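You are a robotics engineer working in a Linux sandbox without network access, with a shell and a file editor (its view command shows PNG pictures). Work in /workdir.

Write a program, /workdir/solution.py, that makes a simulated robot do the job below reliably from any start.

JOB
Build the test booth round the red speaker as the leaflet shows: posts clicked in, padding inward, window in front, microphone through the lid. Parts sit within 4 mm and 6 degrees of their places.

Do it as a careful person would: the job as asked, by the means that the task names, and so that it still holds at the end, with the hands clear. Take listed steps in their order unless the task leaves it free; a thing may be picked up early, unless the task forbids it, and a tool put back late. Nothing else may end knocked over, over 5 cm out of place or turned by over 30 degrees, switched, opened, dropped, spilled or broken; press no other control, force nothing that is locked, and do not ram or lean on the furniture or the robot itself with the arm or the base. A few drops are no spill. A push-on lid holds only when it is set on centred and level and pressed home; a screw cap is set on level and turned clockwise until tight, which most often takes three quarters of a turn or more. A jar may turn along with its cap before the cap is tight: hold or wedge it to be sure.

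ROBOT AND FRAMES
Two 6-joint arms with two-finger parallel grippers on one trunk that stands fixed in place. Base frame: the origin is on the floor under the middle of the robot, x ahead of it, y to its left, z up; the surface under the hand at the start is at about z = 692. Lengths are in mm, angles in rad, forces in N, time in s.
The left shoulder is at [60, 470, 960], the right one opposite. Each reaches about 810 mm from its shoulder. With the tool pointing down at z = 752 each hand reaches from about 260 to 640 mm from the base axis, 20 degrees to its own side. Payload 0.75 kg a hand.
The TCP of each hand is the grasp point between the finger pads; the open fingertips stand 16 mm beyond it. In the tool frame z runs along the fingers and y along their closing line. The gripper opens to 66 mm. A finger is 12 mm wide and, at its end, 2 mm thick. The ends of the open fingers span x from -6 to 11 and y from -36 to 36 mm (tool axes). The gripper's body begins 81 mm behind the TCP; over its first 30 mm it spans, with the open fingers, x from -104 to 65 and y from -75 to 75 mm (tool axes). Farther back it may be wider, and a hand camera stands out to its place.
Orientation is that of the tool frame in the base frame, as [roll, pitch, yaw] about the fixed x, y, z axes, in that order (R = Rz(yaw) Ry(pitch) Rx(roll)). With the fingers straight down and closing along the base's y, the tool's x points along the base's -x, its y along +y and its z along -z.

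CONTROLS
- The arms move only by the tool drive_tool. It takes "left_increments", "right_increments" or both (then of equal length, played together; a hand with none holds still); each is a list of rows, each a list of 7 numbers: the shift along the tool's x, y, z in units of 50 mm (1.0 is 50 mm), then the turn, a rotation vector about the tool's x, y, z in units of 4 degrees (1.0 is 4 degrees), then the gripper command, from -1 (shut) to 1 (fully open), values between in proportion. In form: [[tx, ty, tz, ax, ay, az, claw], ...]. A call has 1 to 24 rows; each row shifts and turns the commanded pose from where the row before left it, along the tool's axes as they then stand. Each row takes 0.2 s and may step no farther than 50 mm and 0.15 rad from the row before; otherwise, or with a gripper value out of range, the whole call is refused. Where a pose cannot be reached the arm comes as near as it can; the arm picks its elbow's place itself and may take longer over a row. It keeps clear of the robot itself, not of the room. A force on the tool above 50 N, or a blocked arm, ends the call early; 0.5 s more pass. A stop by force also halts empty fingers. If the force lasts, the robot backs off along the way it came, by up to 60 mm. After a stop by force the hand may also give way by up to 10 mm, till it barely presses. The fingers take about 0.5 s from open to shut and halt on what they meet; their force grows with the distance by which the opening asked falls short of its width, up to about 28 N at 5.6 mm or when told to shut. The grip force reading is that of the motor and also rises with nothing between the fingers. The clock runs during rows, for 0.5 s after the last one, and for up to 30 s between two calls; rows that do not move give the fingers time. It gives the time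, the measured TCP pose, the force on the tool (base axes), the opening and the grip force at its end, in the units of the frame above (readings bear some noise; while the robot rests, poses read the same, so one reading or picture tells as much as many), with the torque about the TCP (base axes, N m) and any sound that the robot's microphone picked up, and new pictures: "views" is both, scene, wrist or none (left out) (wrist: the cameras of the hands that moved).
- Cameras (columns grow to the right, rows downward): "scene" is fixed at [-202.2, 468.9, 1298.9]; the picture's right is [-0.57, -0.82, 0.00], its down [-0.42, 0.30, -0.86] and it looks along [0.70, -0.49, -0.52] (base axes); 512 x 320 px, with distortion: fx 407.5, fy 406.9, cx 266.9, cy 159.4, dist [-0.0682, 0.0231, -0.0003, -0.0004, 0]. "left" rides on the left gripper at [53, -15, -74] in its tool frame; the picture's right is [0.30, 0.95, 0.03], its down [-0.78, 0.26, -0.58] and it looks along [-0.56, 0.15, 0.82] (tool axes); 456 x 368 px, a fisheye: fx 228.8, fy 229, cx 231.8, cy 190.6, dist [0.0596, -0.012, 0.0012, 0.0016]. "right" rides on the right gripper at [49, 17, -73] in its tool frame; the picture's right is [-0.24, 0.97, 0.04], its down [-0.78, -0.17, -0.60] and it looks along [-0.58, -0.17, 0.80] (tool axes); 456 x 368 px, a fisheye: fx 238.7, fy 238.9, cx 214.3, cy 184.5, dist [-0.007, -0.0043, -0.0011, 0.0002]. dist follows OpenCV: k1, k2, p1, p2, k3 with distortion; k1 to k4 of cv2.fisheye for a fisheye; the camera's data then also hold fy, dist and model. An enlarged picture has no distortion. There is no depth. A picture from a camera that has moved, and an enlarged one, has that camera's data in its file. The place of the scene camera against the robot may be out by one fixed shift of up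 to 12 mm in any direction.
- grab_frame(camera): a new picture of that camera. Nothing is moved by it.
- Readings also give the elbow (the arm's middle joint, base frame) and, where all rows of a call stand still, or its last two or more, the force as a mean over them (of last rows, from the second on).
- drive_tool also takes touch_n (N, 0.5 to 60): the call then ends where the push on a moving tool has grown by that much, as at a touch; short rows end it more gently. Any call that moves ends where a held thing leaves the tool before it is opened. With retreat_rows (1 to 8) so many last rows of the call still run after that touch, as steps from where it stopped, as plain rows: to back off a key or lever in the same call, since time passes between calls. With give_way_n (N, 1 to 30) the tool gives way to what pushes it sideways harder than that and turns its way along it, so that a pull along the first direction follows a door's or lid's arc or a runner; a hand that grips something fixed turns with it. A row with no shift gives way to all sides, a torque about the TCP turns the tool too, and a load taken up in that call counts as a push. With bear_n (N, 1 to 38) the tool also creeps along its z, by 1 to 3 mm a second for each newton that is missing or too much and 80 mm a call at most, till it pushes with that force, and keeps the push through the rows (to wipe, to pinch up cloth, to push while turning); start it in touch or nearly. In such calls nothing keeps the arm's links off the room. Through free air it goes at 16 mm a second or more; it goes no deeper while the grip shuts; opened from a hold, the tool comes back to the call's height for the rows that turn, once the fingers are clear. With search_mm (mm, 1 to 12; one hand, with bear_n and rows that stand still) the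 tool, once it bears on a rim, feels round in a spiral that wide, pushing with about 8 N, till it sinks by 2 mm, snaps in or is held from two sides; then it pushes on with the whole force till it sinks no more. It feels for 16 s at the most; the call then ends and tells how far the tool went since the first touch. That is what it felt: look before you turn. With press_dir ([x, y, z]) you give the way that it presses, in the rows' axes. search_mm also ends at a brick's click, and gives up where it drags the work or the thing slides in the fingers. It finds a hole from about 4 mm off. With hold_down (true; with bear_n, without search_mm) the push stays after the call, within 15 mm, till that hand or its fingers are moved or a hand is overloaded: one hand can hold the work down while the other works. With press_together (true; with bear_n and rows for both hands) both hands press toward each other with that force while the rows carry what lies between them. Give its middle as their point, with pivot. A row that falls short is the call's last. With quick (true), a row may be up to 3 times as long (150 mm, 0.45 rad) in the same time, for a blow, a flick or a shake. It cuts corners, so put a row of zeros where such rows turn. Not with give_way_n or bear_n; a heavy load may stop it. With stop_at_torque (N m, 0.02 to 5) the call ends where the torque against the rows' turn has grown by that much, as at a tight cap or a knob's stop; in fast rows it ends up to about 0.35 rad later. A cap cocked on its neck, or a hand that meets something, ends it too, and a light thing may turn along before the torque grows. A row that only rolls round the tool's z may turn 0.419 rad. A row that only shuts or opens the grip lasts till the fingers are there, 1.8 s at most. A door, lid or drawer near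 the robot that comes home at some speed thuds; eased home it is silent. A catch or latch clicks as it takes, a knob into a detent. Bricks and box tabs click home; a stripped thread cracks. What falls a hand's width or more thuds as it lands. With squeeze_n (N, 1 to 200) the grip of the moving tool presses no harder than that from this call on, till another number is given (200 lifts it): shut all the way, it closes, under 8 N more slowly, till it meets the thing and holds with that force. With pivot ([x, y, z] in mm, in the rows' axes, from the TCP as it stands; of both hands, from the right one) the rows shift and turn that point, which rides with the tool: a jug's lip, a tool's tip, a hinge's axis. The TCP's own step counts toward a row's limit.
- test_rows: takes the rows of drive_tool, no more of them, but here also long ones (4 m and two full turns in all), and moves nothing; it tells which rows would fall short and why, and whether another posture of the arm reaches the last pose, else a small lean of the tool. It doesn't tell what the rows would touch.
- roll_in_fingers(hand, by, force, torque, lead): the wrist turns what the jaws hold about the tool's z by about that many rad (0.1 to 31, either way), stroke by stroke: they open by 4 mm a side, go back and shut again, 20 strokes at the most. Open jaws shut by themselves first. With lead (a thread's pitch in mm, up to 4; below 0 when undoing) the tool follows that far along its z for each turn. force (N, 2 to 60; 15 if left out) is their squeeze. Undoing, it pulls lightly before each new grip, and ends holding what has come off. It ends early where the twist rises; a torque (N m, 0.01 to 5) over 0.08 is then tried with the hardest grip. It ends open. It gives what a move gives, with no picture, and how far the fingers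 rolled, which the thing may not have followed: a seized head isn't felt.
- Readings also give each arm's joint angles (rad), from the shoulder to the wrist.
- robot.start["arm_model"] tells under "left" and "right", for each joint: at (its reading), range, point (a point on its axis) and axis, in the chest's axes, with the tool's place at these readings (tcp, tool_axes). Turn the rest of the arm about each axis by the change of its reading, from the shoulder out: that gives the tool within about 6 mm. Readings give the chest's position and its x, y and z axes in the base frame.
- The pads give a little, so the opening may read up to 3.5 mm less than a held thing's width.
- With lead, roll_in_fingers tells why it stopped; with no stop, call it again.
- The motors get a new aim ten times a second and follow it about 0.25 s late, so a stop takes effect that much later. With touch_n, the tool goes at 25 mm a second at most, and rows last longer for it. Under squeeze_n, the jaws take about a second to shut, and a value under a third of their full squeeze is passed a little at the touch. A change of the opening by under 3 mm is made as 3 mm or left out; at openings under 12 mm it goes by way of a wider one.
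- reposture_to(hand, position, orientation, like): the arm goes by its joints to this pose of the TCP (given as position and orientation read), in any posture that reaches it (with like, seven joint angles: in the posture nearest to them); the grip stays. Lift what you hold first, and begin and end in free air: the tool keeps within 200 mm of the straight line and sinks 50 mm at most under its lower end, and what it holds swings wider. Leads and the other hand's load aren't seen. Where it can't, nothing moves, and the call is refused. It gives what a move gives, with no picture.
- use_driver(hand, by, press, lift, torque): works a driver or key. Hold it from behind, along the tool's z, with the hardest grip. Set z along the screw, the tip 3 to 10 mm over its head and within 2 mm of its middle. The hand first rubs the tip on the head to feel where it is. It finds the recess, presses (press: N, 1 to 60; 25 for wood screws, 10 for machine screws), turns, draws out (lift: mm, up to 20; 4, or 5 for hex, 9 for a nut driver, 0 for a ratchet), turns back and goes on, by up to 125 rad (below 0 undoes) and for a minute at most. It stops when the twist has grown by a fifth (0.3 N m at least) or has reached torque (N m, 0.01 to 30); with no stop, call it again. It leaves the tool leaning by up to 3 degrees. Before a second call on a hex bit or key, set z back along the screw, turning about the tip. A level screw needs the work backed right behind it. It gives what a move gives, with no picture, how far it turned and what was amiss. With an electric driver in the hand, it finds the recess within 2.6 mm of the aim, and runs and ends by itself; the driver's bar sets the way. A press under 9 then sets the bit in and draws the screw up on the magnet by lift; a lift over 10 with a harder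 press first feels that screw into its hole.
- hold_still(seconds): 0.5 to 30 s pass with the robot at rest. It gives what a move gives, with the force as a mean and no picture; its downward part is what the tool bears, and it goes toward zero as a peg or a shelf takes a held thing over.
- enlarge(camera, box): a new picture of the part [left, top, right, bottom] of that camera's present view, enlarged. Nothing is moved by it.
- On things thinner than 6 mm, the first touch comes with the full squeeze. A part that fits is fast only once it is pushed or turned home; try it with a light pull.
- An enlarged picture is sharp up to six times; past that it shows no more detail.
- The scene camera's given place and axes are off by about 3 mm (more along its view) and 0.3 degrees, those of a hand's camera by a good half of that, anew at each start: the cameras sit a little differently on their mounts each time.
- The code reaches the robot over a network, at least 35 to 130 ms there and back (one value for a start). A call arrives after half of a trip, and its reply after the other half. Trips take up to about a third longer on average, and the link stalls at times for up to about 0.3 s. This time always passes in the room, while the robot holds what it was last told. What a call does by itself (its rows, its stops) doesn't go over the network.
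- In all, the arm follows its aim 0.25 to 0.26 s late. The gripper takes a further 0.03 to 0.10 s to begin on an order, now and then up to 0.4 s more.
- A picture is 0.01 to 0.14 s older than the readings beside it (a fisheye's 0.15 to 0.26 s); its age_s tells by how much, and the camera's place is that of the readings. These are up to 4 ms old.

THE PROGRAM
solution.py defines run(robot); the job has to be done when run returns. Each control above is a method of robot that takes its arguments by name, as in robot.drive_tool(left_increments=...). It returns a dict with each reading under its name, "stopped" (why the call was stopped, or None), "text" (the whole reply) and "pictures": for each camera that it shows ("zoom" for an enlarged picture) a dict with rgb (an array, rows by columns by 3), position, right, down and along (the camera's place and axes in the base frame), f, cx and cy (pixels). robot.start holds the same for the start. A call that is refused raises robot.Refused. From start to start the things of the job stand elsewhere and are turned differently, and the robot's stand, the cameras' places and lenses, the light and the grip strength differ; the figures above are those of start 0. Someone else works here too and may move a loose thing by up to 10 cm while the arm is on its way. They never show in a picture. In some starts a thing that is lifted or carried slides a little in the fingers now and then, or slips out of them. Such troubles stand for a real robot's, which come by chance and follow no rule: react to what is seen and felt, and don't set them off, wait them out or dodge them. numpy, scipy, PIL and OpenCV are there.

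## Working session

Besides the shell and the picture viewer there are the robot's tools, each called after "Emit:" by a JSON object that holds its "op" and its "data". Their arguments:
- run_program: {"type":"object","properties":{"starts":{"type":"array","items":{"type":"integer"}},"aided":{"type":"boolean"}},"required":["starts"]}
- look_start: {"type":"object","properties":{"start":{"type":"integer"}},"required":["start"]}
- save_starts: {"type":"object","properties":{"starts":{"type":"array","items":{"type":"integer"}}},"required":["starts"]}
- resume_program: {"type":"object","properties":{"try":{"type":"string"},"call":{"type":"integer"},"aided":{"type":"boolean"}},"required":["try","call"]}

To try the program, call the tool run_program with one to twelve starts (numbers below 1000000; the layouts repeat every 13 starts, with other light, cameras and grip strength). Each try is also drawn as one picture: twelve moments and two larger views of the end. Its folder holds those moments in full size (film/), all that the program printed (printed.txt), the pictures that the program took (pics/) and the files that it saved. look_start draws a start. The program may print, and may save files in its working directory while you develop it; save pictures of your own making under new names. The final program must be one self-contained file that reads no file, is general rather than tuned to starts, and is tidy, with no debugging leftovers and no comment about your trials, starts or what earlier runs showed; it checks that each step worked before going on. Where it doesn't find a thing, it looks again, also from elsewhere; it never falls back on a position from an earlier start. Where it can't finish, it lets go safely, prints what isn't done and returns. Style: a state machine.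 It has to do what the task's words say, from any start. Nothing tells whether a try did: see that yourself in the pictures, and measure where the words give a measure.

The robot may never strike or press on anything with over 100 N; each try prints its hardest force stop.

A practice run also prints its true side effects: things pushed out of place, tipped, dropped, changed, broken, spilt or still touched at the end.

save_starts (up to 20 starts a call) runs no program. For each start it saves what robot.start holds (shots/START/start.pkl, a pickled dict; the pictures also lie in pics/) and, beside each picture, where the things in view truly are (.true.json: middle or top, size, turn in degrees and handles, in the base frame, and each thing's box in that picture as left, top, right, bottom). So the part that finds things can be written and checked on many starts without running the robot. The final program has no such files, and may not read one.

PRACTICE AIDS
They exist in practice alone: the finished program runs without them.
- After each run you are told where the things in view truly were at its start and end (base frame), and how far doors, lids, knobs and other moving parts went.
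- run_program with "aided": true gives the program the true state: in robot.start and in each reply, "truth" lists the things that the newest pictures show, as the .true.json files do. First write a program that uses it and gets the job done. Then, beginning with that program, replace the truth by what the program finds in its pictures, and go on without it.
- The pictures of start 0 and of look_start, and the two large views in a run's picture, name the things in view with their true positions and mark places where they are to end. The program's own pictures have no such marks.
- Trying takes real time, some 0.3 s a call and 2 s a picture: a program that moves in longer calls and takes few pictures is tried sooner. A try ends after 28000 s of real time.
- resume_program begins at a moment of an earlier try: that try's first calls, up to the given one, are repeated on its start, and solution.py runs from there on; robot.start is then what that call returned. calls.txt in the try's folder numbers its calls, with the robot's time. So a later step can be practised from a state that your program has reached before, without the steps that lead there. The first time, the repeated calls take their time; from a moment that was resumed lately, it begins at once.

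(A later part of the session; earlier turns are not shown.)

```bash
cd /workdir && cat src/a_geom.py src/b_picture.py src/g_arm.py src/h_parts.py
```

```text
import contextlib
import itertools
import math

import cv2
import numpy as np
from scipy.linalg import block_diag
from scipy.optimize import linear_sum_assignment
from scipy.sparse.csgraph import dijkstra
from scipy.spatial import ConvexHull
from scipy.spatial.distance import cdist
from scipy.spatial.transform import Rotation

X, Y, Z = np.eye(3)
DEG = math.pi / 180
GOLDEN = (1 + 5 ** 0.5) / 2
RANDOM = np.random.default_rng(0)


# ---------------------------------------------------------------- geometry

def rot(vector):
    return cv2.Rodrigues(np.asarray(vector, float))[0]


def rotvec(matrix):
    return Rotation.from_matrix(matrix).as_rotvec()


def pose(position=(0, 0, 0), axes=None):
    out = np.eye(4)
    out[:3, 3] = position
    if axes is not None:
        out[:3, :3] = axes
    return out


def upright(position, yaw):
    return pose(position, rot(Z * yaw))


def inv(frame):
    return pose(-frame[:3, :3].T @ frame[:3, 3], frame[:3, :3].T)


def apply(frame, points):
    return np.asarray(points, float) @ frame[:3, :3].T + frame[:3, 3]


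def shifted(frame, by):
    return pose(frame[:3, 3] + by, frame[:3, :3])


def unit(vector):
    vector = np.asarray(vector, float)
    return vector / np.maximum(np.linalg.norm(vector, axis=-1, keepdims=True), 1e-12)


def norm(vector):
    return float(np.linalg.norm(vector))


def wrap(angle, period=2 * math.pi):
    return (angle + period / 2) % period - period / 2


def yaw_of(frame):
    return math.atan2(frame[1, 0] - frame[0, 1], frame[0, 0] + frame[1, 1])


def tilt_of(frame):
    return math.acos(np.clip(frame[2, 2], -1, 1))


def between(a, b, share):
    turn = rotvec(a[:3, :3].T @ b[:3, :3])
    return pose(a[:3, 3] + share * (b[:3, 3] - a[:3, 3]), a[:3, :3] @ rot(turn * share))


def stride_between(a, b, lever):
    """The larger of the shift and of the turn at the end of a lever."""
    return max(norm(b[:3, 3] - a[:3, 3]), lever * norm(rotvec(a[:3, :3].T @ b[:3, :3])), 1e-6)


def tool_axes(heading, lean=0.0):
    """Fingers down, leaning by `lean` toward `heading`, closing level and across it."""
    return rot(Z * heading) @ rot(-Y * lean) @ np.diag([-1.0, 1.0, -1.0])


# ---------------------------------------------------------------- pictures

BLURS = (7.0, 4.7, 3.2, 2.2, 1.5, 1.0)


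class Picture:
    """A picture with its lens, the camera's place as it was read (`frame`) and as it is believed (`camera`)."""

    def __init__(self, data, camera=None):
        self.camera, self.known_slopes = camera, {}
        self.rgb = np.asarray(data["rgb"], np.float32)
        self.size = np.array(self.rgb.shape[1::-1])
        self.f = np.array([data["f"], data.get("fy", data["f"])], float)
        self.centre = np.array([data["cx"], data["cy"]], float) - 0.5
        self.fisheye = data.get("model") == "fisheye"
        self.dist = data.get("dist")
        u, _, vt = np.linalg.svd(np.array([data["right"], data["down"], data["along"]], float).T)
        self.frame = pose(data["position"], u @ vt)

    def project(self, points):
        """Pixels of points given in the camera's frame."""
        k = self.dist
        flat, depth = points[..., :2], points[..., 2:]
        if self.fisheye:
            radius = np.maximum(np.linalg.norm(flat, axis=-1, keepdims=True), 1e-9)
            angle = np.arctan2(radius, depth)
            a2 = np.minimum(angle, 1.4) ** 2
            flat = flat / radius * angle * (1 + a2 * (k[0] + a2 * (k[1] + a2 * (k[2] + a2 * k[3]))))
        else:
            flat = flat / np.maximum(depth, 1.0)
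        return flat * self.f + self.centre

    def inside(self, pixels, border=3):
        return np.all((pixels > border) & (pixels < self.size - 1 - border), axis=-1)

    def slopes(self, blur):
        """Change of log colour along columns and rows, scaled so that a sharp step gives its height."""
        if blur not in self.known_slopes:
            smooth = cv2.GaussianBlur(np.log(self.rgb + 12), (0, 0), blur)
            gain = 2.5 * math.hypot(blur, 0.9) / 8
            self.known_slopes[blur] = [cv2.Sobel(smooth, -1, *order, scale=gain) for order in ((1, 0), (0, 1))]
        return self.known_slopes[blur]


def sample(image, pixels, border=cv2.BORDER_REPLICATE):
    return cv2.remap(image, np.asarray(pixels, np.float32), None, cv2.INTER_LINEAR, borderMode=border)



# ---------------------------------------------------------------- arms and cameras

OPEN = 66.0
STIFFNESS = np.array([80.0, 255.0, 230.0, 54.0, 95.0, 35.0]) * 1000     # N mm / rad


class Setback(Exception):
    """A step did not work out. `lost` is a thing that has to be looked for before the job goes on."""

    def __init__(self, reason, lost=None):
        super().__init__(reason)
        self.lost = lost


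class Hand(Node):
    """The true tool frame: it follows from the read joint angles and their hidden offsets."""

    def __init__(self, belief, chain):
        stand = Node(belief)
        stand.doubt((2.5, 2.5, 2.5, 0.15, 0.15, 0.15), about=pose((400, 0, 900)))
        super().__init__(belief, hand_shape(OPEN), stand, factors=FIXED)
        self.offsets = Offsets(belief, (1.4, 0.5, 0.6, 3.3, 1.3, 2.4))
        self.chain, self.read = chain, np.zeros(6)

    @property
    def joints(self):
        return self.read + self.offsets.local * DEG

    def world(self):
        return self.parent.world() @ self.chain.tool(self.joints) @ self.local

    def motions(self):
        _, points, axes = self.chain.links(self.joints)
        return [(self.offsets, np.hstack([np.cross(points, axes), axes]) * DEG)] + super().motions()


class Camera:
    """The camera on a hand."""

    def __init__(self, arm, belief):
        self.robot, self.name, self.arm = arm.robot, arm.side, arm
        self.lens = Picture(arm.robot.start["pictures"][arm.side])
        self.on_tool = inv(arm.reading) @ self.lens.frame
        self.node = Node(belief, parent=arm.hand, local=self.on_tool, spread=(1.8, 1.8, 2.4, 0.18, 0.18, 0.18))

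    def _picture(self, data):
        picture = Picture(data, self.node)
        self.arm.note_pose(picture.frame @ inv(self.on_tool))
        return picture

    def whole(self):
        return self._picture(self.robot.grab_frame(camera=self.name)["pictures"][self.name])

    def close_up(self, points, border=8):
        """An enlarged picture of the square that holds these points."""
        size = self.lens.size
        pixels = np.clip(self.lens.project(apply(inv(self.node.world()), points)), 0, size)
        low, high = pixels.min(0), pixels.max(0)
        half = np.clip((high - low).max() / 2 + border, size[0] / 12, size[1] / 2)
        middle = np.clip((low + high) / 2, half, size - half)
        box = [float(v) for v in (*(middle - half), *(middle + half))]
        return self._picture(self.robot.enlarge(camera=self.name, box=box)["pictures"]["zoom"])


class Lag:
    """Learns by how many degrees the joints trail their aim, from their weight and their friction."""

    # Rows: offset, droop per 500 mm of lever, drag against the way a joint moves, more drag per lever.
    USUAL = np.array([[0, 0, 0, 0, 0, 0], [0, 0.86, 0.93, 2.2, 1.9, 0],
                      [0.27, 0.1, 0.19, 0.13, 0.12, 0.28], [0, 0.48, 0.43, 0.9, 0.3, 0]])
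    SPREAD = 0.1 + 0.3 * USUAL
    DRIFT = np.array([[0.12, 0.15, 0.15, 0.3, 0.2, 0.2], [0] * 6, [0.02, 0.05, 0.05, 0.05, 0.04, 0.03], [0] * 6])

    def __init__(self, chain):
        self.chain, self.gains, self.covariance = chain, self.USUAL.ravel(), np.diag(self.SPREAD.ravel() ** 2)

    def _terms(self, joints, way):
        tool, points, axes = self.chain.links(joints)
        lever = np.cross(axes, tool[:3, 3] - 120 * tool[:3, 2] - points)[:, 2] / 500
        return np.hstack([np.diag(term) for term in (np.ones(6), lever, way, way * np.abs(lever))])

    def aim(self, joints, way):
        return joints + self._terms(joints, way) @ self.gains * DEG

    def forget(self, share):
        self.covariance = self.covariance + np.diag(self.DRIFT.ravel() ** 2) * share

    def learn(self, aim, joints, way, scatter):
        """Takes in where the joints that moved (way = 1 or -1) came to rest; the tool scatters by so many mm."""
        back = np.linalg.pinv(self.chain.rates(joints) * (DEG, DEG, DEG, 1, 1, 1)).T * np.repeat((scatter, 0.11), 3)
        moved = np.abs(way) == 1
        terms, noise = self._terms(joints, way)[moved], back[moved] @ back[moved].T + 0.001 * np.eye(moved.sum())
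        gain = self.covariance @ terms.T @ np.linalg.inv(terms @ self.covariance @ terms.T + noise)
        self.gains = self.gains + gain @ np.clip((aim - joints)[moved] / DEG - terms @ self.gains, -1.5, 1.5)
        self.covariance = self.covariance - gain @ terms @ self.covariance


class Arm:
    """Drives one arm by its joints, aiming ahead by their lag."""

    NEAR = 0.07 * DEG     # a joint this near to its goal is left to its friction

    def __init__(self, robot, side, belief):
        start = robot.start
        self.robot, self.side, self.other = robot, side, None
        self.chain = Chain(start["arm_model"][side], pose(start["chest position"], np.array(start["chest axes"]).T))
        self.hand, self.lag = Hand(belief, self.chain), Lag(self.chain)
        self.opening = self.width = OPEN
        self.load = self.grasp = None
        self.clicked = False
        self.note(start)
        self.camera, self.aim = Camera(self, belief), self.reading

    def note(self, reply):
        def value(name):
            return np.array(reply[f"{self.side}_{name}"], float)

        self.reading = pose(value("position"), Rotation.from_euler("xyz", value("orientation")).as_matrix())
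        self.force, before = value("force"), self.hand.read
        self.hand.read = self.chain.joints(value("joint angles"))
        self.note_pose(self.reading)
        if abs(value("width") - self.width) > 0.8:
            self.hand.shape = hand_shape(float(value("width")))
        self.width = float(value("width"))
        moved = np.abs(self.hand.read - before).max()
        if moved > 0.25:
            self.hand.put(self.hand.parent, np.eye(4), (0.35, 0.35, 0.35, 0.1, 0.1, 0.1))
        elif moved > 0.004:
            self.hand.doubt(np.array([1, 1, 1, 0.3, 0.3, 0.3]) * (0.1 + moved))

    def note_pose(self, reading):
        joints = self.chain.solve(reading, self.hand.read)
        if joints is not None:
            self.hand.read = joints

    def holds(self):
        return self.load is not None and self.grasp.fits(self.width, self.load.scale)

    def joints_for(self, tool, near=None):
        return self.chain.solve(inv(self.hand.parent.world()) @ tool, near)

    def room(self, joints):
        return -1.0 if joints is None else self.chain.room(joints - self.hand.offsets.local * DEG)

    def tool_at(self, joints):
        return self.hand.parent.world() @ self.chain.tool(joints)

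    def _goal(self, tool):
        joints = self.joints_for(tool @ inv(self.hand.local), self.hand.joints)
        if self.room(joints) < -0.06:
            raise Setback(f"the {self.side} arm does not reach")
        return joints - self.hand.offsets.local * DEG

    def _row(self, step):
        return np.round([*step[:3, 3] / 50, *rotvec(step[:3, :3]) / (4 * DEG), 2 * self.opening / OPEN - 1], 3).tolist()

    def _call(self, control, **arguments):
        reply = control(**arguments)
        self.note(reply)
        self.other.note(reply)
        self.clicked |= any(word in str(reply.get("heard")) for word in ("snap", "click"))
        if reply["stopped"]:
            self.aim = self.reading
            raise Setback(f"the {self.side} arm was stopped: {reply['stopped']}")

    def _drive(self, aims, **options):
        """Plays rows through these joint angles and comes to rest."""
        rows = []
        for joints in aims:
            start, end = self.aim, self.chain.tool(joints)
            count = math.ceil(stride_between(start, end, 330) / 47)
            for k in range(count):
                rows.append(self._row(inv(self.aim) @ between(start, end, (k + 1) / count)))
                self.aim = self.aim @ pose(np.multiply(rows[-1][:3], 50), rot(np.multiply(rows[-1][3:6], 4 * DEG)))
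        rows += [self._row(np.eye(4))] * (1 if rows else 2)
        for k in range(0, len(rows), 24):
            self._call(self.robot.drive_tool, **{self.side + "_increments": rows[k:k + 24]}, **options)

    def _set(self, aim):
        """Goes straight to these joint angles, which is more exact than rows are."""
        tool = self.chain.tool(aim)
        try:
            self._call(self.robot.reposture_to, hand=self.side, position=tool[:3, 3].tolist(),
                       orientation=Rotation.from_matrix(tool[:3, :3]).as_euler("xyz").tolist(),
                       like=np.insert(aim * self.chain.signs, 2, 0).tolist())
            self.aim = tool
        except self.robot.Refused:
            self._drive([aim])

    def relax(self):
        """Aims the arm at where it stands, so that it presses on nothing."""
        self._set(self.lag.aim(self.hand.read, np.zeros(6)))

    def follow(self, path):
        """Goes through free air along these joint angles."""
        aims, start, goal = [], self.hand.read, self.hand.read
        way = np.zeros(6)
        for joints in path:
            before, goal = goal, joints - self.hand.offsets.local * DEG
            way = np.clip(way + (goal - before) / (3 * self.NEAR), -1, 1)
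            aims.append(self.lag.aim(goal, way))
        self._drive(aims)
        if np.abs((goal - self.hand.read) * (2, 2, 1.5, 1, 1, 1)).max() > 7 * DEG:
            raise Setback(f"the {self.side} arm fell short")
        self.lag.forget(min(1, 2 * np.abs(goal - start).max()))
        self.lag.learn(aims[-1], self.hand.read, way, 1.3)

    def step(self, tool, free=True):
        """A short, exact move to this pose of the tool; `free` if nothing is touched on it."""
        goal, before = self._goal(tool), self.hand.read
        way = np.clip((goal - before) / self.NEAR, -1, 1)
        aim = self.lag.aim(goal, way)
        self._set(aim)
        if free:
            moved = self.hand.read - before
            stuck = np.abs(moved) < self.NEAR
            self.lag.forget(0.05 + np.abs(moved).max())
            self.lag.learn(aim + stuck * way * self.NEAR, self.hand.read,
                           np.where(np.abs(moved) > 3 * self.NEAR, np.sign(moved), way), 0.3)

    def glide(self, tool, stride=15.0, free=True):
        """Steps straight to this pose of the tool."""
        start = self.hand.world()
        count = math.ceil(stride_between(start, tool, 150) / stride)
        for k in range(count):
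            self.step(between(start, tool, (k + 1) / count), free)

    def press(self, tool, forces):
        """Holds this pose of the tool and pushes down with these forces, a row to each."""
        goal = self._goal(tool)
        rates = self.chain.rates(goal)
        way = np.clip(np.linalg.solve(rates.T, (0, 0, -2, 0, 0, 0)) / self.NEAR, -1, 1)
        self._drive([self.lag.aim(goal, way) - rates[:, 2] * force / STIFFNESS for force in forces])

    def grip(self, opening, **options):
        self.opening = float(np.clip(opening, 0, OPEN))
        self._drive([], **options)


def joint_line(chain, start, end, stride=36.0):
    """Joint angles from start to end, about `stride` mm of the tool apart, easing in and out."""
    points = np.array([chain.tool(start + share * (end - start))[:3, 3] for share in np.linspace(0, 1, 5)])
    length = np.linalg.norm(np.diff(points, axis=0), axis=1).sum()
    count = 1 + math.ceil(max(length / stride, np.abs(end - start).max() / (0.003 * stride)))
    speeds = np.minimum(np.minimum(np.arange(count), np.arange(count)[::-1]) + 0.7, 2)
    return [start + share * (end - start) for share in np.cumsum(speeds) / speeds.sum()]


# ---------------------------------------------------------------- parts, their grasps and their places

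FINGERTIP = 18.0     # how far the fingers reach past the TCP


class Grasp:
    """A pinch on `point` (kit units), with the fingertips `bite` mm past it."""

    def __init__(self, point, heading, lean, width, bite, cost=0.0):
        self.point, self.width, self.bite = np.array(point, float), width, bite
        self.axes, self.cost = tool_axes(heading * DEG, lean * DEG), cost

    def tool(self, scale, slant=(0, 0, 0)):
        axes = rot(np.multiply(slant, DEG)) @ self.axes
        return pose(self.point * scale + axes[:, 2] * (self.bite - FINGERTIP), axes)

    def fits(self, opening, scale):
        """Whether the fingers, shut to this opening, have the part between them."""
        return opening > 1.2 and -4.5 < opening - self.width * scale[0] < 3


class Kind:
    """`turns`: how many ways round it looks the same. `rise`: lift that frees it at the start.
    `travel`: how far it slides into its place. `press`: the hardest push to get it home (N).
    `rests`: by how many degrees it may be tipped when it is left alone.
    `slants`: degrees about its axes by which a cramped hand may be askew; it turns as the fingers shut."""

    def __init__(self, name, shape, turns, grasps=(), rise=0, travel=0, press=0, rests=(0,), slants=()):
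        self.name, self.shape, self.grasps, self.rests, self.slants = name, shape, grasps, rests, slants
        self.rise, self.travel, self.press = rise, travel, press
        self.turns = [upright((0, 0, 0), 2 * math.pi * k / turns) for k in range(turns)]
        self.round = turns > 4
        balls = []
        for middle, half in shape.boxes:
            radius = min(half)
            spans = [np.linspace(radius - h, h - radius, math.ceil(h / max(radius, 9) - 0.1)) for h in half]
            balls += [(*middle + offset, 1.15 * radius) for offset in itertools.product(*spans)]
        self.balls = np.array(balls)


def pane_grasps(headings, strip):
    """Pinches on the strips along the upper and lower edges; the fingertips keep within `strip` of the edge."""
    grasps = []
    for heading, x, facing, lean in itertools.product(headings, (-42, -28, -14, 0, 14, 28, 42), (0, 180),
                                                      range(-80, 81, 10)):
        deep = strip - 7 * abs(math.sin(lean * DEG))
        if abs(lean) <= 50 or x * np.sign(lean) * (1 if heading == facing else -1) < -20:
            grasps.append(Grasp((x, 0, deep if facing else WALL_HIGH - deep), heading, facing + lean, WALL_THICK, 0,
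                                (x / 60) ** 2))
    return grasps


LEANS = range(-50, 61, 10)
BLOCK = Kind("sample block", block_shape(), 2, [
    Grasp((x, 0, 6.3 + 7 * abs(math.sin(lean * DEG))), 0, lean, 2 * BLOCK_HALF[1], 0, (x / 30) ** 2 + abs(lean) / 60)
    for x in (-24, -12, 0, 12, 24) for lean in LEANS], 25, POCKET_DEEP, 6,
    slants=[(a * tilt, 0, b * skew) for tilt, skew in ((2, 16), (6, 20), (8, 25)) for a, b in CORNERS])
SPEAKER = Kind("speaker", speaker_shape(), 24, [
    Grasp((0, 0, z), 0, lean, 2 * SPEAKER_RADIUS, 14, (z - 32) / 20) for z in (32, 42) for lean in LEANS], 25, 0, 2)
POST = Kind("post", post_shape(), 4, [
    Grasp((0, 0, z), 0, lean, 2 * POST_HALF, 10 + 5 * abs(math.cos(lean * DEG)), abs(z - 72) / 100)
    for z in (12, 32, 72, 92) for lean in range(-170, 181, 10)], 30, PEG_LONG, 38, (0, 90))
WALL = Kind("padded wall", pane_shape(True), 1, pane_grasps((0, 180), 16.5), 38, POST_HIGH, 16)
WINDOW = Kind("window", pane_shape(False), 2, pane_grasps((0,), 28), 38, POST_HIGH, 16)
LID = Kind("lid", lid_shape(), 4, [
    Grasp((0, 0, 25), heading, lean, 2 * COLLAR_RADIUS, 9) for heading in range(0, 90, 15) for lean in LEANS], 25, 6, 16)
MICROPHONE = Kind("microphone", microphone_shape(), 24, [
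    Grasp((0, 0, z), 0, lean, 2 * MIC_RADIUS, 15, abs(z - 70) / 100)
    for z in (56, 70, 84) for lean in range(-120, 121, 10)], 40, STEM_LONG, 14, (0, 90))
BASE = Kind("base", base_shape(), 2)
RACK = Kind("rack", slab_shape(RACK_HIGH), 1)
BOARD = Kind("board", slab_shape(BOARD_HIGH), 2)
HOLDER = Kind("holder", holder_shape(), 24)
LEAFLET = Kind("leaflet", leaflet_shape(), 4, rests=(29,))
STANDS = BASE, RACK, BOARD


class Part(Node):
    """A thing of the kit. `origin` is the Place where it was first found."""

    def __init__(self, belief, kind, parent, local=None, spread=(0,) * 6, seat=(0, 0, 0)):
        super().__init__(belief, kind.shape, parent, local, spread, seat, PAPER if kind is LEAFLET else KIT)
        self.kind, self.origin, self.pressed = kind, None, False

    def rise(self):
        """The lift that frees it from where it is."""
        in_booth = isinstance(self.parent, Part) and self.parent.kind is BASE
        return max(self.kind.rise, in_booth * self.kind.travel * self.scale[2] + 5)


class Place:
    """Where a part of this kind belongs on a stand."""

    def __init__(self, kind, stand, seat, local=np.eye(4)):
        self.kind, self.stand, self.seat, self.local = kind, stand, np.array(seat, float), local

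    def world(self):
        return self.stand.world() @ shifted(self.local, self.seat * self.stand.scale)

    def error(self, part):
        """By how many mm and degrees the part is off."""
        off = inv(self.world()) @ part.world()
        angle = tilt_of(off) if self.kind.round else min(norm(rotvec((off @ turn)[:3, :3])) for turn in self.kind.turns)
        return norm(off[:3, 3]), angle / DEG

    def is_under(self, part):
        return part.kind is self.kind and self.error(part)[0] < 15

    def holds(self, part):
        if part.kind is not self.kind or part.parent is not self.stand or (part.kind is POST and not part.pressed):
            return False
        shift, angle = self.error(part)
        return shift < 3.2 and angle < 4


def booth_places(base):
    """In the leaflet's order. The front is the base's -y side."""
    sides = [upright((0, 0, 0), k * math.pi / 2) for k in (1, 2, 3, 0)]
    return [Place(BLOCK, base, (0, 0, -POCKET_DEEP)),
            Place(SPEAKER, base, (0, 0, BLOCK_HIGH - POCKET_DEEP)),
            *(Place(POST, base, (*corner * SOCKET_AT, 0)) for corner in CORNERS),
            *(Place(kind, base, apply(side, -Y * SOCKET_AT), side) for kind, side in zip([WALL] * 3 + [WINDOW], sides)),
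            Place(LID, base, (0, 0, POST_HIGH - LID.travel)),
            Place(MICROPHONE, base, (0, 0, POST_HIGH - LID.travel + COLLAR_TOP - STEM_LONG))]
```

```bash
cd /workdir && cat src/j_plan.py src/k_sight.py
```

```text
# ---------------------------------------------------------------- choosing arms and grasps

BACK = 45.0     # how far before a grasp the fingers start, and how far they draw back from it
HOVER = 14.0    # height above the mouth of a place at which a part is lined up


class Hold:
    """One arm's grasp of a part: `tool` is the tool frame in the part's frame."""

    def __init__(self, arm, grasp, tool, cost, before=None, meeting=None):
        self.arm, self.grasp, self.tool, self.cost = arm, grasp, tool, cost
        self.before, self.meeting = before, meeting     # the hold it is taken from, and the part's pose for that
        self.approach = tool     # the tool frame before the fingers shut

    def chain(self):
        return [self] if self.before is None else self.before.chain() + [self]


def opening_for(part, grasp):
    return np.clip(grasp.width * part.scale[0] + 20, 36, OPEN)


class Planner:
    """Finds the cheapest chain of holds that takes a part from where it is to its place."""

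    HANDOVER = 3.0

    def __init__(self, arms, things, part, place):
        self.arms, self.things, self.part, self.place, self.kind = arms, things, part, place, part.kind
        self.holds, self.cost, self.stopover = [], math.inf, False
        self.spaces = {arm: Space(arm, [thing for thing in things if thing is not part], alone=True) for arm in arms}
        own, frame = Boxes([part]), part.world()
        self.grasps = [grasp for grasp in self.kind.grasps if min(own.gap(moved_balls(
            frame @ grasp.tool(part.scale), tool_balls(arm, 0)[FINGER_BALLS:])).min() for arm in arms) > 4]

    def _effort(self, arm, tools, opening, least_gap=1.0):
        """Cost of passing these tool poses; infinite if one is out of reach or not free."""
        path = []
        for tool in tools:
            path.append(self.spaces[arm].posture(tool))
            if path[-1] is None or np.abs(path[-1] - path[0]).max() > 1.5:
                return math.inf
        gap = self.spaces[arm].gaps(path, tool_balls(arm, opening)).min() - least_gap
        room = min(arm.room(joints) for joints in path)
        return math.inf if gap < 0 else 3 * math.exp(-gap / 3) + 3 * math.exp(-room / 0.05)

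    def _turns(self, arm, frame, grasp):
        """The part's equal turns; of a round part only those that lean away from the arm."""
        outward = unit((frame[:3, 3] - arm.chain.shoulder) * (1, 1, 0))
        return [turn for turn in self.kind.turns
                if not self.kind.round or tilt_of(frame) > 0.5 or (frame @ turn)[:3, 0] @ outward > 0.2]

    def taking(self, arm, grasp):
        """The best way to take the part, where it stands, with this grasp."""
        frame, best = self.part.world(), Hold(arm, grasp, None, math.inf)
        for slant, turn in itertools.product([(0, 0, 0), *self.kind.slants], self._turns(arm, frame, grasp)):
            approach = turn @ grasp.tool(self.part.scale, slant)
            tool = frame @ approach
            cost = 0.5 * (grasp.cost + awkwardness(tool)) + norm(slant) / 6
            if tool[2, 2] < -0.15 and cost < best.cost:
                tools = shifted(tool, Z * (self.part.rise() + 10)), tool, tool @ pose(-Z * BACK)
                cost += self._effort(arm, tools, opening_for(self.part, grasp))
                if cost < best.cost:
                    best = Hold(arm, grasp, turn @ grasp.tool(self.part.scale), cost)
                    best.approach = approach
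        return best

    def takings(self):
        return finite(self.taking(arm, grasp) for arm in self.arms for grasp in self.grasps)

    def easiest_taking(self):
        return min(map(cost_of, self.takings()), default=math.inf)

    def easiest_placing(self):
        return min(self.placing(arm, grasp)[0] for arm in self.arms for grasp in self.grasps)

    def placing(self, arm, grasp, local=None):
        """Cost of putting the part in with this grasp, and the turn to put it in at."""
        frame, best = self.place.world(), (math.inf, None)
        local, least_gap = (grasp.tool(self.part.scale), 0) if local is None else (local, -3)
        travel, opening = self.kind.travel * self.part.scale[2], grasp.width * self.part.scale[0] + 8
        for turn in self.kind.turns:
            tool = frame @ turn @ local
            if tool[2, 2] < 0.05:
                tools = shifted(tool, Z * (travel + HOVER)), shifted(tool, Z * travel / 3), tool, tool @ pose(-Z * BACK)
                cost = self._effort(arm, tools, opening, least_gap) + grasp.cost + awkwardness(tool)
                best = min(best, (cost, turn), key=lambda option: option[0])
        return best

    def _meeting(self, first, arm, local, opening):
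        """Cost and pose of the part for passing it from one hold to the other arm."""
        left, right = (first.tool, local) if arm.side == "right" else (local, first.tool)
        across = unit(right[:3, 2] - left[:3, 2] + (left[:3, 3] - right[:3, 3]) / 200)
        onward = left[:3, 2] + right[:3, 2] + 0.05 * left[:3, 0]
        onward = unit(onward - across * (onward @ across))
        middle = pose((left[:3, 3] + right[:3, 3]) / 2, np.array([np.cross(across, onward), across, onward]).T)
        height, best = self.place.stand.at()[2], (math.inf, None)
        for x, above, lean in itertools.product((300, 380), (170, 250), (0.3, 0.9)):
            frame = pose((x, 0, max(height + above, 900)), tool_axes(0, lean)) @ inv(middle)
            balls = moved_balls(frame, self.kind.balls * self.part.scale[[0, 1, 2, 0]])
            if self.spaces[arm].boxes.gap(balls).min() > Space.MARGIN:
                cost = above / 500 + lean / 5 + sum(
                    self._effort(hand, (frame @ tool, frame @ tool @ pose(-Z * BACK)), opening, Space.MARGIN)
                    for hand, tool in ((first.arm, first.tool), (arm, local)))
                best = min(best, (cost, frame), key=lambda option: option[0])
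        return best

    def passing(self, holds, arm, grasp):
        """The best way to get this grasp by taking the part over from one of these holds."""
        opening, best = opening_for(self.part, grasp), Hold(arm, grasp, None, math.inf)
        givers = sorted((hold for hold in holds if hold.arm is not arm), key=cost_of)
        for turn in self.kind.turns[::3 if self.kind.round else 1]:
            local = turn @ grasp.tool(self.part.scale)
            own = moved_balls(local, tool_balls(arm, opening))
            theirs = tool_balls(arm.other, opening)
            for hold in givers:
                cost = hold.cost + self.HANDOVER + 0.5 * grasp.cost
                if cost > best.cost - 0.5:
                    break
                if hold.tool[:3, 2] @ local[:3, 2] > 0.85:
                    continue
                gap = ball_gap(own, moved_balls(hold.tool, theirs)).min() - 14
                cost += 2 * math.exp(-max(gap, 0) / 10)
                if gap > 0 and cost < best.cost - 0.5:
                    effort, frame = self._meeting(hold, arm, local, opening)
                    best = min(best, Hold(arm, grasp, local, cost + effort, hold, frame), key=cost_of)
        return best

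    def plan(self):
        """Sets `holds` to the best chain, beginning with the present hold if there is one, and `cost` to its cost."""
        held = next((Hold(arm, arm.grasp, inv(self.part.local), 0) for arm in self.arms if arm.load is self.part), None)
        pairs = [(arm, grasp) for arm in self.arms for grasp in self.grasps]
        ends = {pair: self.placing(*pair)[0] for pair in pairs}
        useful = sorted((pair for pair in pairs if ends[pair] < math.inf), key=ends.get)
        holds = [held] if held else self.takings()
        done = [(hold.cost + (self.placing(hold.arm, hold.grasp, hold.tool)[0] if held else ends[hold.arm, hold.grasp]), hold)
                for hold in holds]
        for passes in range(3):
            if not holds or not useful:
                break
            least = min(map(cost_of, holds)) + self.HANDOVER
            for pair in useful:
                if least + ends[pair] < min(cost for cost, _ in done):
                    hold = self.passing(holds, *pair)
                    done.append((hold.cost + ends[pair], hold))
            if passes == 2 or least + self.HANDOVER + ends[useful[0]] + 1 > min(cost for cost, _ in done):
                break
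            holds = finite(self.passing(holds, *pair) for pair in pairs[::3])
        self.cost, last = min(done, key=lambda option: option[0], default=(math.inf, None))
        self.holds = last.chain() if self.cost < math.inf else []
        return self

    def anew(self, place=None):
        return Planner(self.arms, self.things, self.part, place or self.place)

    def or_by_way_of(self, places):
        """This plan or, if that is cheaper, one that leaves the part in another place for the other arm."""
        best = self
        for place in places:
            if best.cost > 2 * self.HANDOVER:
                first = self.anew(place).plan()
                with self.part.imagined_at(place.world()):
                    first.cost += self.HANDOVER + self.anew().plan().cost
                first.stopover = True
                best = min(best, first, key=cost_of)
        return best


class Shift:
    """Plans a small move of a stand, by a part that sits in it, that makes a plan's hard end easier."""

    HARD = 2.4
    MOVES = [(distance, bearing, turn) for turn in (0, -10, 10, -20, 20)
             for distance, bearing in [(0, 0), *itertools.product((22, 39), range(130, 231, 25))]]

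    def __init__(self, plan, stand, hardship):
        self.plan, self.stand = plan, stand
        self.handle = self.hold = self.motion = None
        now, frame = hardship(plan), stand.world()
        if now < self.HARD or not isinstance(stand, Part) or stand.kind not in (BASE, RACK):
            return
        others = Boxes([thing for thing in plan.things if isinstance(thing, Part) and stand not in (thing, thing.parent)])
        rim = np.concatenate([np.linspace(edge[:3], edge[3:6], 20) for edge in stand.shape.edges])
        options = []
        for distance, bearing, turn in self.MOVES:
            goal = shifted(stand.origin.world() @ upright((0, 0, 0), turn * DEG), distance * about_z(bearing * DEG) @ X)
            with stand.imagined_at(goal):
                if others.gap(np.pad(stand.at(rim), ((0, 0), (0, 1)))).min() > 6:
                    options.append((hardship(plan.anew()) + distance / 80 + abs(turn) / 30, goal @ inv(frame)))
        for cost, self.motion in sorted(options, key=lambda option: option[0])[:4]:
            if cost < now - 1 and self._find_handle():
                break

    def _find_handle(self):
        """Picks a firm hold near the stand's middle that the arm can keep all the way."""
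        least = math.inf
        for part in self.plan.things:
            if part.parent is self.stand and part.kind.travel > 10:
                for hold in Planner(self.plan.arms, self.plan.things, part, None).takings():
                    tool = part.world() @ hold.tool
                    cost = hold.cost + norm(np.cross(tool[:3, 3] - self.stand.at(), X)) / 50
                    if cost < least and hold.arm.room(hold.arm.joints_for(self.motion @ tool)) > 0.08:
                        least, self.handle, self.hold = cost, part, hold
        return least < math.inf


def awkwardness(tool):
    """Cost of a tool that leans far, or whose camera lies on its upper side and so looks along the part."""
    return (math.acos(np.clip(-tool[2, 2], -1, 1)) / (60 * DEG)) ** 2 + 3 * max(tool[2, 0], 0)


def cost_of(hold):
    return hold.cost


def finite(holds):
    return [hold for hold in holds if hold.cost < math.inf]


# ---------------------------------------------------------------- the robot at its bench

PARK = np.array([0.3, -0.5, 2.0, 0.0, 1.6, 0.0])


def bulk_shape(half, foot, top, middle=(0, 0)):
    shape = Shape()
    shape.bulk(half, foot, top, middle)
    shape.cuboid((*np.subtract(middle, half), foot), (*np.add(middle, half), top - 2))
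    return shape


def trunk_shape(left, right):
    """The robot's deck and the turrets under its shoulders."""
    shape = bulk_shape((320, left[1] + 140), left[2] - 182, left[2] - 124, (left[0] - 197, 0))
    for shoulder in (left, right):
        shape.bulk(85, shoulder[2] - 130, shoulder[2] - 40, shoulder[:2])
        shape.bulk(70, shoulder[2] - 40, shoulder[2] + 110, shoulder[:2])
    return shape


class Bench:
    """The arms, the cameras and the things round them; moves through free space and looks."""

    def __init__(self, robot):
        self.belief = Belief()
        self.arms = left, right = [Arm(robot, side, self.belief) for side in ("left", "right")]
        left.other, right.other = right, left
        level = min(arm.reading[2, 3] for arm in self.arms) - 255
        self.table = Node(self.belief, bulk_shape(2000, -500, 0), local=pose(Z * level), spread=(0, 0, 25, 0, 0, 0))
        self.fog = Node(self.belief, parent=self.table, factors=FIXED)
        trunk = Node(self.belief, trunk_shape(left.chain.shoulder, right.chain.shoulder), factors=FIXED)
        self.things = [self.table, trunk, self.fog]
        self.befog(190, max(arm.reading[0, 3] for arm in self.arms) + 200)

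    def befog(self, height, back):
        """Keeps the hands out of where things may stand that have not been found: below a height, and far ahead."""
        self.fog.shape = Shape()
        self.fog.shape.bulk(2000, 0, height)
        self.fog.shape.bulk((500, 2000), 0, 300, (back + 500, 0))

    def stands(self):
        return [thing for thing in self.things if isinstance(thing, Part) and thing.kind in STANDS]

    def stand_at(self, thing, spot, axes):
        """Takes a thing to rest on whatever lies under this spot; the spot's third number lifts it."""
        stand = next((stand for stand in self.stands() if covers(stand, spot)), self.table)
        frame = pose((*spot[:2], stand.at()[2] + spot[2]), axes)
        low = (thing.shape.corners() * thing.scale @ axes[2]).min() / thing.scale[2]
        thing.parent, thing.local, thing.seat = stand, inv(stand.world()) @ frame, -Z * low

    def heights_under(self, spots):
        return np.max([covers(stand, spots) * stand.at()[2] for stand in [self.table] + self.stands()], axis=0)

    def space(self, arm):
        return Space(arm, self.things)

    def screens(self):
        return [thing for thing in self.things if thing is not self.table] + [arm.hand for arm in self.arms]

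    def company(self, thing):
        """The other things that move with this one: the stand that it is or sits in, and what else sits there."""
        stand = thing if thing.parent is self.table else thing.parent
        return [other for other in self.things if other is not thing and stand in (other, other.parent)]

    def travel(self, arm, joints):
        if joints is None:
            raise Setback(f"the {arm.side} arm does not reach")
        if np.abs(joints - arm.hand.joints).max() > 0.02:
            path = self.space(arm).route(arm.hand.joints, joints)
            if path is None:
                raise Setback(f"the {arm.side} arm has no free way")
            arm.follow(path)

    def reach(self, arm, tool):
        self.travel(arm, self.space(arm).posture(tool))

    def park(self, *arms):
        for arm in arms:
            joints = PARK * (1 if arm.side == "left" else -1, 1, 1, 1, 1, 1)
            if np.abs(joints - arm.hand.joints).max() > 0.1:
                self.travel(arm, joints)

    def back_off(self, arm, way, most):
        """Moves a hand that is near anything straight this way, as far as the arm lets it."""
        space, start = self.space(arm), arm.hand.world()
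        for distance in np.arange(15, most + 1, 15):
            tool = shifted(start, way * distance)
            joints = space.posture(tool)
            if joints is None:
                break
            here, there = space.gaps([arm.hand.joints, joints])
            if here > 2 * Space.MARGIN or there < min(here - 3, 10):
                break
            arm.step(tool, free=False)

    def lower(self, arm):
        """Goes down until the hand or what it holds comes to rest on something."""
        gap = self.space(arm).gaps([arm.hand.joints])[0]
        for _ in range(30):
            if gap > 1:
                arm.step(shifted(arm.hand.world(), -Z * min(gap + 2, 30)), free=False)
                gap = self.space(arm).gaps([arm.hand.joints])[0]

    def vantage(self, arm, points, distances, liking):
        """Takes the hand's camera to the free viewpoint that shows most of these points and is liked best."""
        def worth(view):
            to_camera, lens = inv(view[1]), arm.camera.lens
            seen = apply(to_camera, points)
            missed = (~lens.inside(lens.project(seen), 14) | hidden(seen, to_camera, self.things + [arm.other.hand])
                      | hidden(seen, inv(arm.camera.node.world()), [arm.hand] + [arm.load] * bool(arm.load)))
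            return liking(view[0], view[1][:3, 3]) - 3 * missed.mean()

        space = self.space(arm)
        for stretch in (1, 1.5, 2.2):
            views = space.viewpoints(points.mean(0), np.multiply(distances, stretch))
            if len(views) > 5:
                return self.travel(arm, max(views, key=worth)[0])
        raise Setback(f"the {arm.side} arm finds no viewpoint")

    def watch(self, arm, points, more=np.zeros((0, 3))):
        """Brings a hand's camera to where it sees these points across the other camera's view, and more if it can."""
        middle = points.mean(0)
        theirs = unit(arm.other.camera.node.at() - middle)

        def liking(_, eye):
            sight = unit(eye - middle)
            return norm(np.cross(sight, theirs)) - 2 * abs(sight[2] - 0.55) - norm(eye - middle) / 500

        self.vantage(arm, np.concatenate([points, more]), (220, 400), liking)

    def loosen(self, thing, amount):
        """Allows for a thing having slid by about so many mm, in the fingers or on what it stands on."""
        if isinstance(thing.parent, Hand):
            thing.doubt(np.array([1, 0.15, 1, 0.15, 1.2, 0.15]) * amount, about=inv(thing.local))
        elif thing is not self.table:
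            frame = thing.world()
            thing.doubt(np.array([1, 1, 0.1, 0.02, 0.02, 0.6]) * amount, about=inv(frame) @ pose(frame[:3, 3]))

    def locate(self, things, pictures, doubts=(0,), need=0.55):
        """Fits things to pictures, allowing for more and more slide; tells whether they were found."""
        self.belief.size.doubt((0.02, 0.15, 0, 0, 0, 0))
        saved = self.belief.saved()
        for amount in doubts:
            self.loosen(things[0], amount)
            fits = []
            while len(fits) < 2 and not any(fit.match(things[0]) > 0.8 for fit in fits):
                fit = Fit(pictures, things, self.screens())
                fits.append((fit.search() if fits else fit).refine())
                self.belief.restore(fit.start)
            self.fit = max(fits, key=Fit.merit)
            if self.fit.match(things[0]) > need:
                self.fit.accept()
                return True
            self.belief.restore(saved)
        return False

    def sight(self, part, arms, doubts, need=0.5):
        """Fits a part, and what stands with it, to new pictures from these hands."""
        pictures = [arm.camera.close_up(outline(part), 14) for arm in arms]
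        return self.locate([part] + self.company(part), pictures, doubts, need)


def covers(stand, spots):
    flat = (spots - stand.at()) * (1, 1, 0) @ stand.world()[:3, :2]
    return np.all(np.abs(flat) < (stand.shape.high * stand.scale)[:2], axis=-1)


def outline(*things):
    return np.concatenate([thing.at(thing.shape.corners()) for thing in things])
```

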